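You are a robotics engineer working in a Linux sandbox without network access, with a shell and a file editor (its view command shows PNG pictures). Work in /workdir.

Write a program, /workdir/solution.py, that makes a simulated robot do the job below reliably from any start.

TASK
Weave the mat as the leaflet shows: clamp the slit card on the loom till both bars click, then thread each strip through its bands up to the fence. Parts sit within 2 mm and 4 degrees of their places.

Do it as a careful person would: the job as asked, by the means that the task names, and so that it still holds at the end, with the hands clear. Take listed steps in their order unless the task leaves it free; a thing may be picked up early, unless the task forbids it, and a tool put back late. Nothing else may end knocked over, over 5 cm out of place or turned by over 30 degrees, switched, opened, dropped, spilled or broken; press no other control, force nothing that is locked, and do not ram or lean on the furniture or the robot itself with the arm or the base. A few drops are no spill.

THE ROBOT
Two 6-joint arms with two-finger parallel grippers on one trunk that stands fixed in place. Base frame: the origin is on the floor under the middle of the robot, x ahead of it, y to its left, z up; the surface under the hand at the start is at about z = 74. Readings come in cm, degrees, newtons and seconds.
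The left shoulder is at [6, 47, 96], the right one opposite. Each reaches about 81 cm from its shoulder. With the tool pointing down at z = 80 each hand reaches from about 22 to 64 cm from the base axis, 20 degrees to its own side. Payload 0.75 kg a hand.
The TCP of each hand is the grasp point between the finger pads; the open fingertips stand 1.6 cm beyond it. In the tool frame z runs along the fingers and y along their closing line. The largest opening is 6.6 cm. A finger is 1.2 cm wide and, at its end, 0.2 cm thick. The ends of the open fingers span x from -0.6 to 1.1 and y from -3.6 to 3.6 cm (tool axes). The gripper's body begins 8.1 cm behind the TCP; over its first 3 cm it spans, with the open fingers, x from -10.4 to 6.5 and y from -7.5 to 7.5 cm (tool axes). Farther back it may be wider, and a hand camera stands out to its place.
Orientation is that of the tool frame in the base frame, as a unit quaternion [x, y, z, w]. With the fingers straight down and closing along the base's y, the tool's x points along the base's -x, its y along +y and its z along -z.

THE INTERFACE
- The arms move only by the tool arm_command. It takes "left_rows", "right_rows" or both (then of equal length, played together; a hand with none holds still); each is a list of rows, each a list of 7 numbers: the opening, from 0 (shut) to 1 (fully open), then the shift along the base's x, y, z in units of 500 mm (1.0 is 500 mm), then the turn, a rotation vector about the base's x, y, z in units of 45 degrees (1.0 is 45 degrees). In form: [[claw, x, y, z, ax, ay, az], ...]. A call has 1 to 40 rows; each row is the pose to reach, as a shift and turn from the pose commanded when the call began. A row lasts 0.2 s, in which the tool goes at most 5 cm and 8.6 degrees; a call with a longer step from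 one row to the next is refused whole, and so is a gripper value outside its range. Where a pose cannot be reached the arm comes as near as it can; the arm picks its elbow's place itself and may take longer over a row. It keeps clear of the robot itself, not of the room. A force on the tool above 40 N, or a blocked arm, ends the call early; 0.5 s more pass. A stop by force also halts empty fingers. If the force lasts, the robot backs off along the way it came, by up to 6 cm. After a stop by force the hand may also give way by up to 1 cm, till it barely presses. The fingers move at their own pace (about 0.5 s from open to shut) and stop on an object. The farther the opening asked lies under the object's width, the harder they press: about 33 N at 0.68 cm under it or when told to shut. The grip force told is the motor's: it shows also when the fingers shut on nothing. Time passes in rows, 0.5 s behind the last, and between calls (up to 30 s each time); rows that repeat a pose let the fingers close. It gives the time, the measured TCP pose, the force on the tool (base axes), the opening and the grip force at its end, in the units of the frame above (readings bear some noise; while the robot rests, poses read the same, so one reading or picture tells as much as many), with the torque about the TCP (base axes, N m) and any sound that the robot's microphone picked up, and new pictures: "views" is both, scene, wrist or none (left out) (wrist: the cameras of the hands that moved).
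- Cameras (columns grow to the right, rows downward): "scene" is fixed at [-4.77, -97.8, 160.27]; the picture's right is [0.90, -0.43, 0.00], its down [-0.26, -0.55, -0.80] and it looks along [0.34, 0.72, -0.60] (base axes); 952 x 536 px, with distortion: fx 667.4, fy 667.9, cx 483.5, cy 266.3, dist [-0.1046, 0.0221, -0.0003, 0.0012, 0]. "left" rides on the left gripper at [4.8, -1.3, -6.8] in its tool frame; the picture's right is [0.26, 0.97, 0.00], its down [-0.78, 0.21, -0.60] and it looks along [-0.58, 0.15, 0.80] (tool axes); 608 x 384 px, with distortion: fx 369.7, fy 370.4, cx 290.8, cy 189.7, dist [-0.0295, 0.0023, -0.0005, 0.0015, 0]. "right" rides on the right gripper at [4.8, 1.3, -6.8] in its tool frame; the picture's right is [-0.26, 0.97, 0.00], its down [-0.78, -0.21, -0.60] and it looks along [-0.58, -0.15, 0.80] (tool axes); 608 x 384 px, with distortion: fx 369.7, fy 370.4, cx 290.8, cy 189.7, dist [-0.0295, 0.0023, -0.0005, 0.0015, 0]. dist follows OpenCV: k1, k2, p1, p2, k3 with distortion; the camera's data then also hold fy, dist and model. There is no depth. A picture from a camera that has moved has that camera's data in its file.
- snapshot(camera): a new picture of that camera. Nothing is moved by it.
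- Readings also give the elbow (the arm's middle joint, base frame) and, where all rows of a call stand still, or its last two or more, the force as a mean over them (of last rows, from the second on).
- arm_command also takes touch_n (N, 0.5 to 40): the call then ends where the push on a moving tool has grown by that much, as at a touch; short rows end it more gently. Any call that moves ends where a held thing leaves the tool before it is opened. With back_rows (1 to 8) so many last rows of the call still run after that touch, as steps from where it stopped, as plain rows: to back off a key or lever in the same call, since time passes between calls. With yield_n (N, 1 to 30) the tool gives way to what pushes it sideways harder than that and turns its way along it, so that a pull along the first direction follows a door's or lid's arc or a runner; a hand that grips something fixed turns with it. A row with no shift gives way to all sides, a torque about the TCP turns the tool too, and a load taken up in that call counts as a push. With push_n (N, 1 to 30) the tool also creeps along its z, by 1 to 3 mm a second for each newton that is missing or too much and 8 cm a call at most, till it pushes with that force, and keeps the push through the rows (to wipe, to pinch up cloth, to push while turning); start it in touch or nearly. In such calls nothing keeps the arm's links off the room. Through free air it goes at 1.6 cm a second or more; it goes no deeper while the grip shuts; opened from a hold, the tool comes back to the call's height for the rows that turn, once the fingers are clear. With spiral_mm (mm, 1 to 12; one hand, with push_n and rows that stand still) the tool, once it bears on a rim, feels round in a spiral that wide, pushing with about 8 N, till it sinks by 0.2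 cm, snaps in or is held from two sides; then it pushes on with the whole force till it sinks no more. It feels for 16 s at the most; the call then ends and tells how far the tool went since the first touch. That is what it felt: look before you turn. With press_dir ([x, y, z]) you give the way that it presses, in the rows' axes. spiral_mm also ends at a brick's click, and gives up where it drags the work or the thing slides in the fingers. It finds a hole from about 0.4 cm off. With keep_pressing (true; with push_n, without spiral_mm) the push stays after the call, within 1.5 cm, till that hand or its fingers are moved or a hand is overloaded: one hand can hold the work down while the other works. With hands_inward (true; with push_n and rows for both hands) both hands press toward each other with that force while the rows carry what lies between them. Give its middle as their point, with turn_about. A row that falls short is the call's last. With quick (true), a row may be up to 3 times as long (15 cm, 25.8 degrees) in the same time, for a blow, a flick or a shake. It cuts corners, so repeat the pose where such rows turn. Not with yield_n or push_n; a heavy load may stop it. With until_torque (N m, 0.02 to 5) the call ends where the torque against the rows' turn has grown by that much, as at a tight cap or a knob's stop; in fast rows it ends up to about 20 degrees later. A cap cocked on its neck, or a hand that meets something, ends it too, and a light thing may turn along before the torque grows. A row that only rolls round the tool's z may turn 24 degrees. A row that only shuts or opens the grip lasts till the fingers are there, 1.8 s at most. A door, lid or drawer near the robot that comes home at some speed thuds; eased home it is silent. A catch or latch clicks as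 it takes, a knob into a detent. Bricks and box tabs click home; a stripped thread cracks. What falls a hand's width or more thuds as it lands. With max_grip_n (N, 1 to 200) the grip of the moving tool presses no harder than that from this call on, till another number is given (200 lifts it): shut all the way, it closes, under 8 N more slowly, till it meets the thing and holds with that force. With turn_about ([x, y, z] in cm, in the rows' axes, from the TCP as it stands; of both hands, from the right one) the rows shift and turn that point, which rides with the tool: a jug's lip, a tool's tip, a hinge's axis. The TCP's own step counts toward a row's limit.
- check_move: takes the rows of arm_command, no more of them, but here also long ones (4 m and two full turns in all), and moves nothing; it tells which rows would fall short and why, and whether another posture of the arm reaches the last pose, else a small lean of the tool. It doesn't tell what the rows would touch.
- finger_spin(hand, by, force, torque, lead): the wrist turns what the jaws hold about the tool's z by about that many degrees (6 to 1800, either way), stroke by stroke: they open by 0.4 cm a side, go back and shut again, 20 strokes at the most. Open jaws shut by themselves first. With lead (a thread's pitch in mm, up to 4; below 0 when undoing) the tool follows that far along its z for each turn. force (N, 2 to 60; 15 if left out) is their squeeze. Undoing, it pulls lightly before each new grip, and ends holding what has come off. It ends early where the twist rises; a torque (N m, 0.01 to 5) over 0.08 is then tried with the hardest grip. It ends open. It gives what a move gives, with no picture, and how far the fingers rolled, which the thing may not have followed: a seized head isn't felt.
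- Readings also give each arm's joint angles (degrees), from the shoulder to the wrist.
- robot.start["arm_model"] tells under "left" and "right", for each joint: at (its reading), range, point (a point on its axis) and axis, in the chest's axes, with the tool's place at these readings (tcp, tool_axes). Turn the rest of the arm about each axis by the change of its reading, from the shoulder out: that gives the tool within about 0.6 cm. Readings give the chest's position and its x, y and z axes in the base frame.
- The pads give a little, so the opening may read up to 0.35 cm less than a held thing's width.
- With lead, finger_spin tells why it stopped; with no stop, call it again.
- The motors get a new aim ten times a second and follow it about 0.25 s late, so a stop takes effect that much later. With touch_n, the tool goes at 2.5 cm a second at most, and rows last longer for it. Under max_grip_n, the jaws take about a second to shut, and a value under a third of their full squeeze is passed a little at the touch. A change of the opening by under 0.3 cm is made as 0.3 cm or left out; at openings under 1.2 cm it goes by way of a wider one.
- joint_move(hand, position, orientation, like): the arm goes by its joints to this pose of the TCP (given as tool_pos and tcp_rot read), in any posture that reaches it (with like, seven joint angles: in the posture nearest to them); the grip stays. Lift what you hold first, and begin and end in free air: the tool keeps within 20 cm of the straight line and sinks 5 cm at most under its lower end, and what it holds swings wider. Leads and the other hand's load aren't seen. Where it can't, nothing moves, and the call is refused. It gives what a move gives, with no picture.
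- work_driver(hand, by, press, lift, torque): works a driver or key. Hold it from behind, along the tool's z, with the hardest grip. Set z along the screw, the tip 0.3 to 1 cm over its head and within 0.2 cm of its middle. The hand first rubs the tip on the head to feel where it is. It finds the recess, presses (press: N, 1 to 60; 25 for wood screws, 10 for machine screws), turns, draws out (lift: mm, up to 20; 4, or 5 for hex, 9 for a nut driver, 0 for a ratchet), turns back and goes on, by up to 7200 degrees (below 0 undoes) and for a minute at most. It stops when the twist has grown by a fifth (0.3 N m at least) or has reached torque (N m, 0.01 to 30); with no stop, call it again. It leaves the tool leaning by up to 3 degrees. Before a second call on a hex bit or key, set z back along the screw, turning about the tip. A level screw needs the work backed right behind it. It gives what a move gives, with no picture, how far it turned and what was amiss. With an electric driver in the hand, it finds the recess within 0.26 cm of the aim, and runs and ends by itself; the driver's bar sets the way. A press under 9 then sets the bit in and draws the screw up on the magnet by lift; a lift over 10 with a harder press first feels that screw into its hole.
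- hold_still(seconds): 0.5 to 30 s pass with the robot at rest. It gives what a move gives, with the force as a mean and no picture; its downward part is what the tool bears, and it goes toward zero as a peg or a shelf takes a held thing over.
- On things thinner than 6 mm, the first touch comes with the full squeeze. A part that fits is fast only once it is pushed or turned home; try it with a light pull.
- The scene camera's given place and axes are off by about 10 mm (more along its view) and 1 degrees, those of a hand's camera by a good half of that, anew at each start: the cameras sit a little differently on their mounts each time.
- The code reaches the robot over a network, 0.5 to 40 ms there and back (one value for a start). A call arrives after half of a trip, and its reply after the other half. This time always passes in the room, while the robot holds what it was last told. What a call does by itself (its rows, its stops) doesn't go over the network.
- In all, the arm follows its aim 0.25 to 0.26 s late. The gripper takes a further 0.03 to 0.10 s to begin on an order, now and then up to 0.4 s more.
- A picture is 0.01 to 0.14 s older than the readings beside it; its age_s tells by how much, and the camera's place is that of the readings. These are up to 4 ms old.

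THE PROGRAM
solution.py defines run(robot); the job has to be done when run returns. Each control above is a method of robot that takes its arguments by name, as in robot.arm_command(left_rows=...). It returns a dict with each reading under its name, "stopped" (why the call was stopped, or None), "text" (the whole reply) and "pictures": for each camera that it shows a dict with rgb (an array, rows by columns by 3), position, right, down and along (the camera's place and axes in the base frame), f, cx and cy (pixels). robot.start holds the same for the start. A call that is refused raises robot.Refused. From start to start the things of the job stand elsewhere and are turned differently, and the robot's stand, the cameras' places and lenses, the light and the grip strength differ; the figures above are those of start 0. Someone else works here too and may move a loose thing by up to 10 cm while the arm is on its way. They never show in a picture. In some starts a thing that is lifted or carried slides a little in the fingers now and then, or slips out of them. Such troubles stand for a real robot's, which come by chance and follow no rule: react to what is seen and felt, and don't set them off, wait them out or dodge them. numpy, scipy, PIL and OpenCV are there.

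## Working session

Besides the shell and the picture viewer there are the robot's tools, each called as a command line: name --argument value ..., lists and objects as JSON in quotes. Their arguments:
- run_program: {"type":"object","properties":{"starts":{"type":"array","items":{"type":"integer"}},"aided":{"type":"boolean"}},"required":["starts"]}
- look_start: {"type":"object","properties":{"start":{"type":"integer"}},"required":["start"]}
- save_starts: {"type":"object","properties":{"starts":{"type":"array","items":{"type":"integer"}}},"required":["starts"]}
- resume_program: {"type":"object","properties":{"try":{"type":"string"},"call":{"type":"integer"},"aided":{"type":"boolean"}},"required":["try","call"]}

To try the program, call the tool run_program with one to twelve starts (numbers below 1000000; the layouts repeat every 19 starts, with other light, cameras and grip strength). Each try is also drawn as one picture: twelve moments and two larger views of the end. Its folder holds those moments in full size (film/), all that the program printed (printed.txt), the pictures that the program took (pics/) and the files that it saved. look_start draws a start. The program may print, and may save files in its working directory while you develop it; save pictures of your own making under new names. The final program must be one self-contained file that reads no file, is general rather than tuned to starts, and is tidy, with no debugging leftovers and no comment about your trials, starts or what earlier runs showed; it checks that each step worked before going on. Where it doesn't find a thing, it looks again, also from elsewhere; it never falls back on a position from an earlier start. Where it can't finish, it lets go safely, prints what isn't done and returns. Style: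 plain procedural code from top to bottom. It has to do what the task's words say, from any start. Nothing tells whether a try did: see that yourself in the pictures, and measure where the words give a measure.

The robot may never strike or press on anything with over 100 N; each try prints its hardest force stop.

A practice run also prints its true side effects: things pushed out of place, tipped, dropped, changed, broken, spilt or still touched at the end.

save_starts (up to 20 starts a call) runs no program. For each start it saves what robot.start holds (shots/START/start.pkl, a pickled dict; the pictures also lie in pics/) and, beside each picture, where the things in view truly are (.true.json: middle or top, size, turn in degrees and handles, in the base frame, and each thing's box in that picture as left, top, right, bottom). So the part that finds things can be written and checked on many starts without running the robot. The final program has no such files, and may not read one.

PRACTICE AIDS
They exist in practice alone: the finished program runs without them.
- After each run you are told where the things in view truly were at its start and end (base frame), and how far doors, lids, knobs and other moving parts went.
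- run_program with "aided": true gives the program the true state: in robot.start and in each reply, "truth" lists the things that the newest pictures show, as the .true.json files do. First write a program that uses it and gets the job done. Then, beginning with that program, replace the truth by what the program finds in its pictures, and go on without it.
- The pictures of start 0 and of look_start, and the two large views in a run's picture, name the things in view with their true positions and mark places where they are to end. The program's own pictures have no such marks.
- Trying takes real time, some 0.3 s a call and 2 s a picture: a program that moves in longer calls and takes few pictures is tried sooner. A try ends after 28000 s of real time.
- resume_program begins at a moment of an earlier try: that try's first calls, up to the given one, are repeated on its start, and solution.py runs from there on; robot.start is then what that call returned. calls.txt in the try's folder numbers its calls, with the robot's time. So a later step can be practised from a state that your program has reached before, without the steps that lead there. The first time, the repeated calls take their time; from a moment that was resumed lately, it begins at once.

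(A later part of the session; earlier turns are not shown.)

View /workdir/my/a.png

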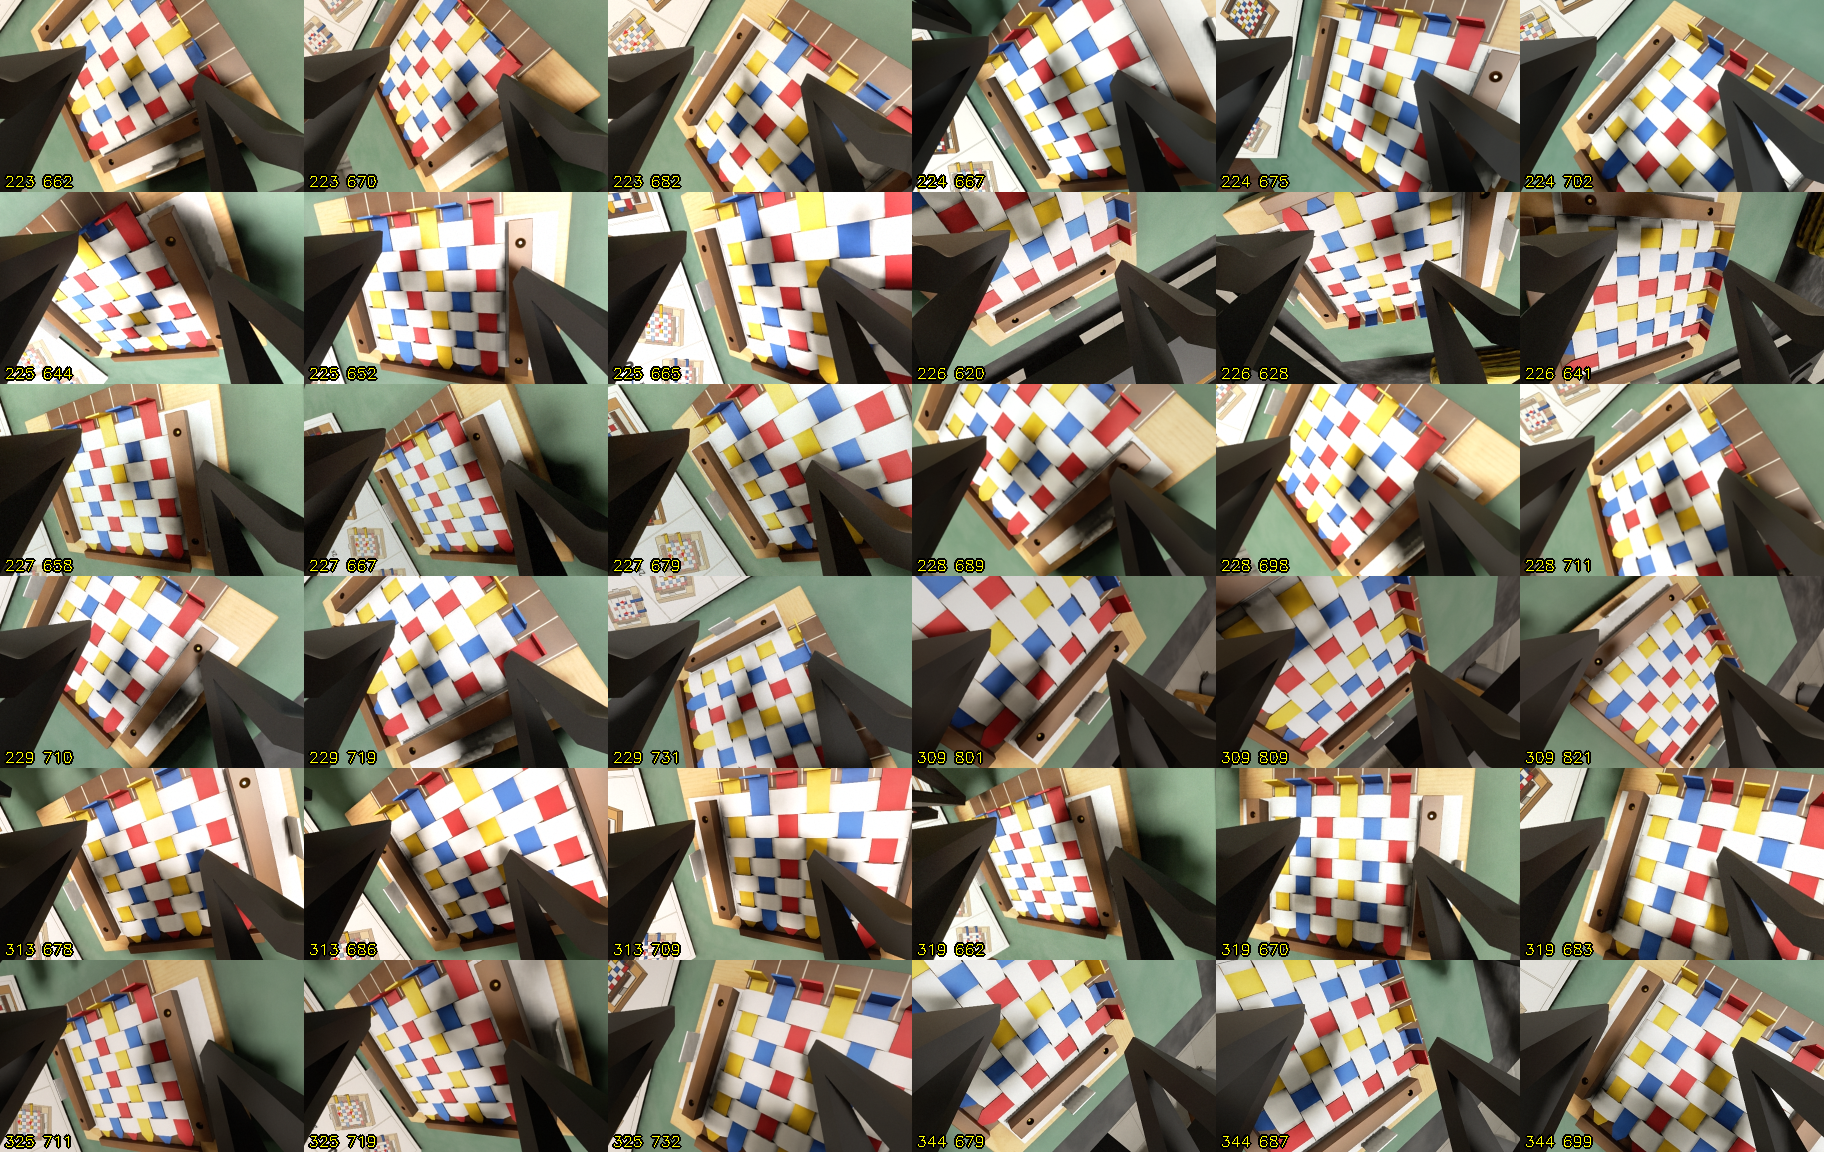

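View /workdir/my/b.png

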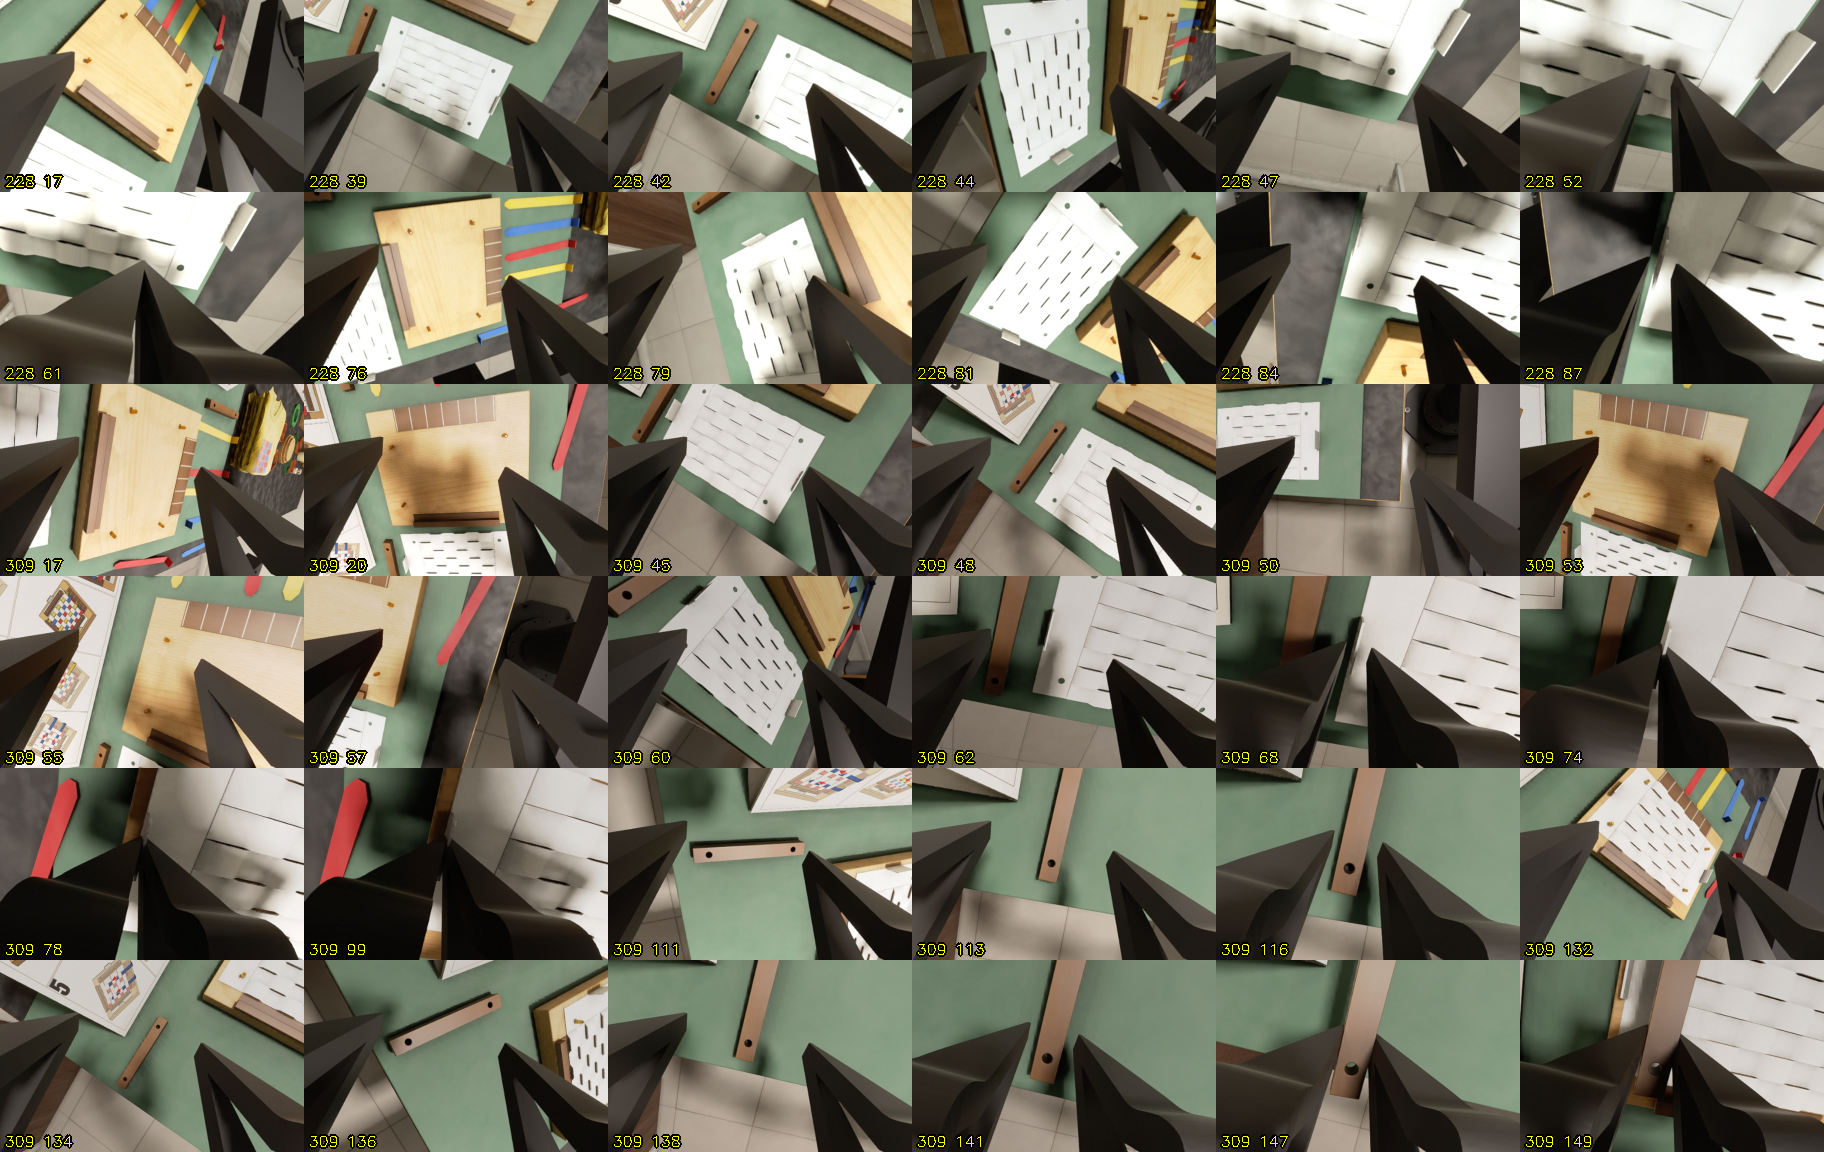

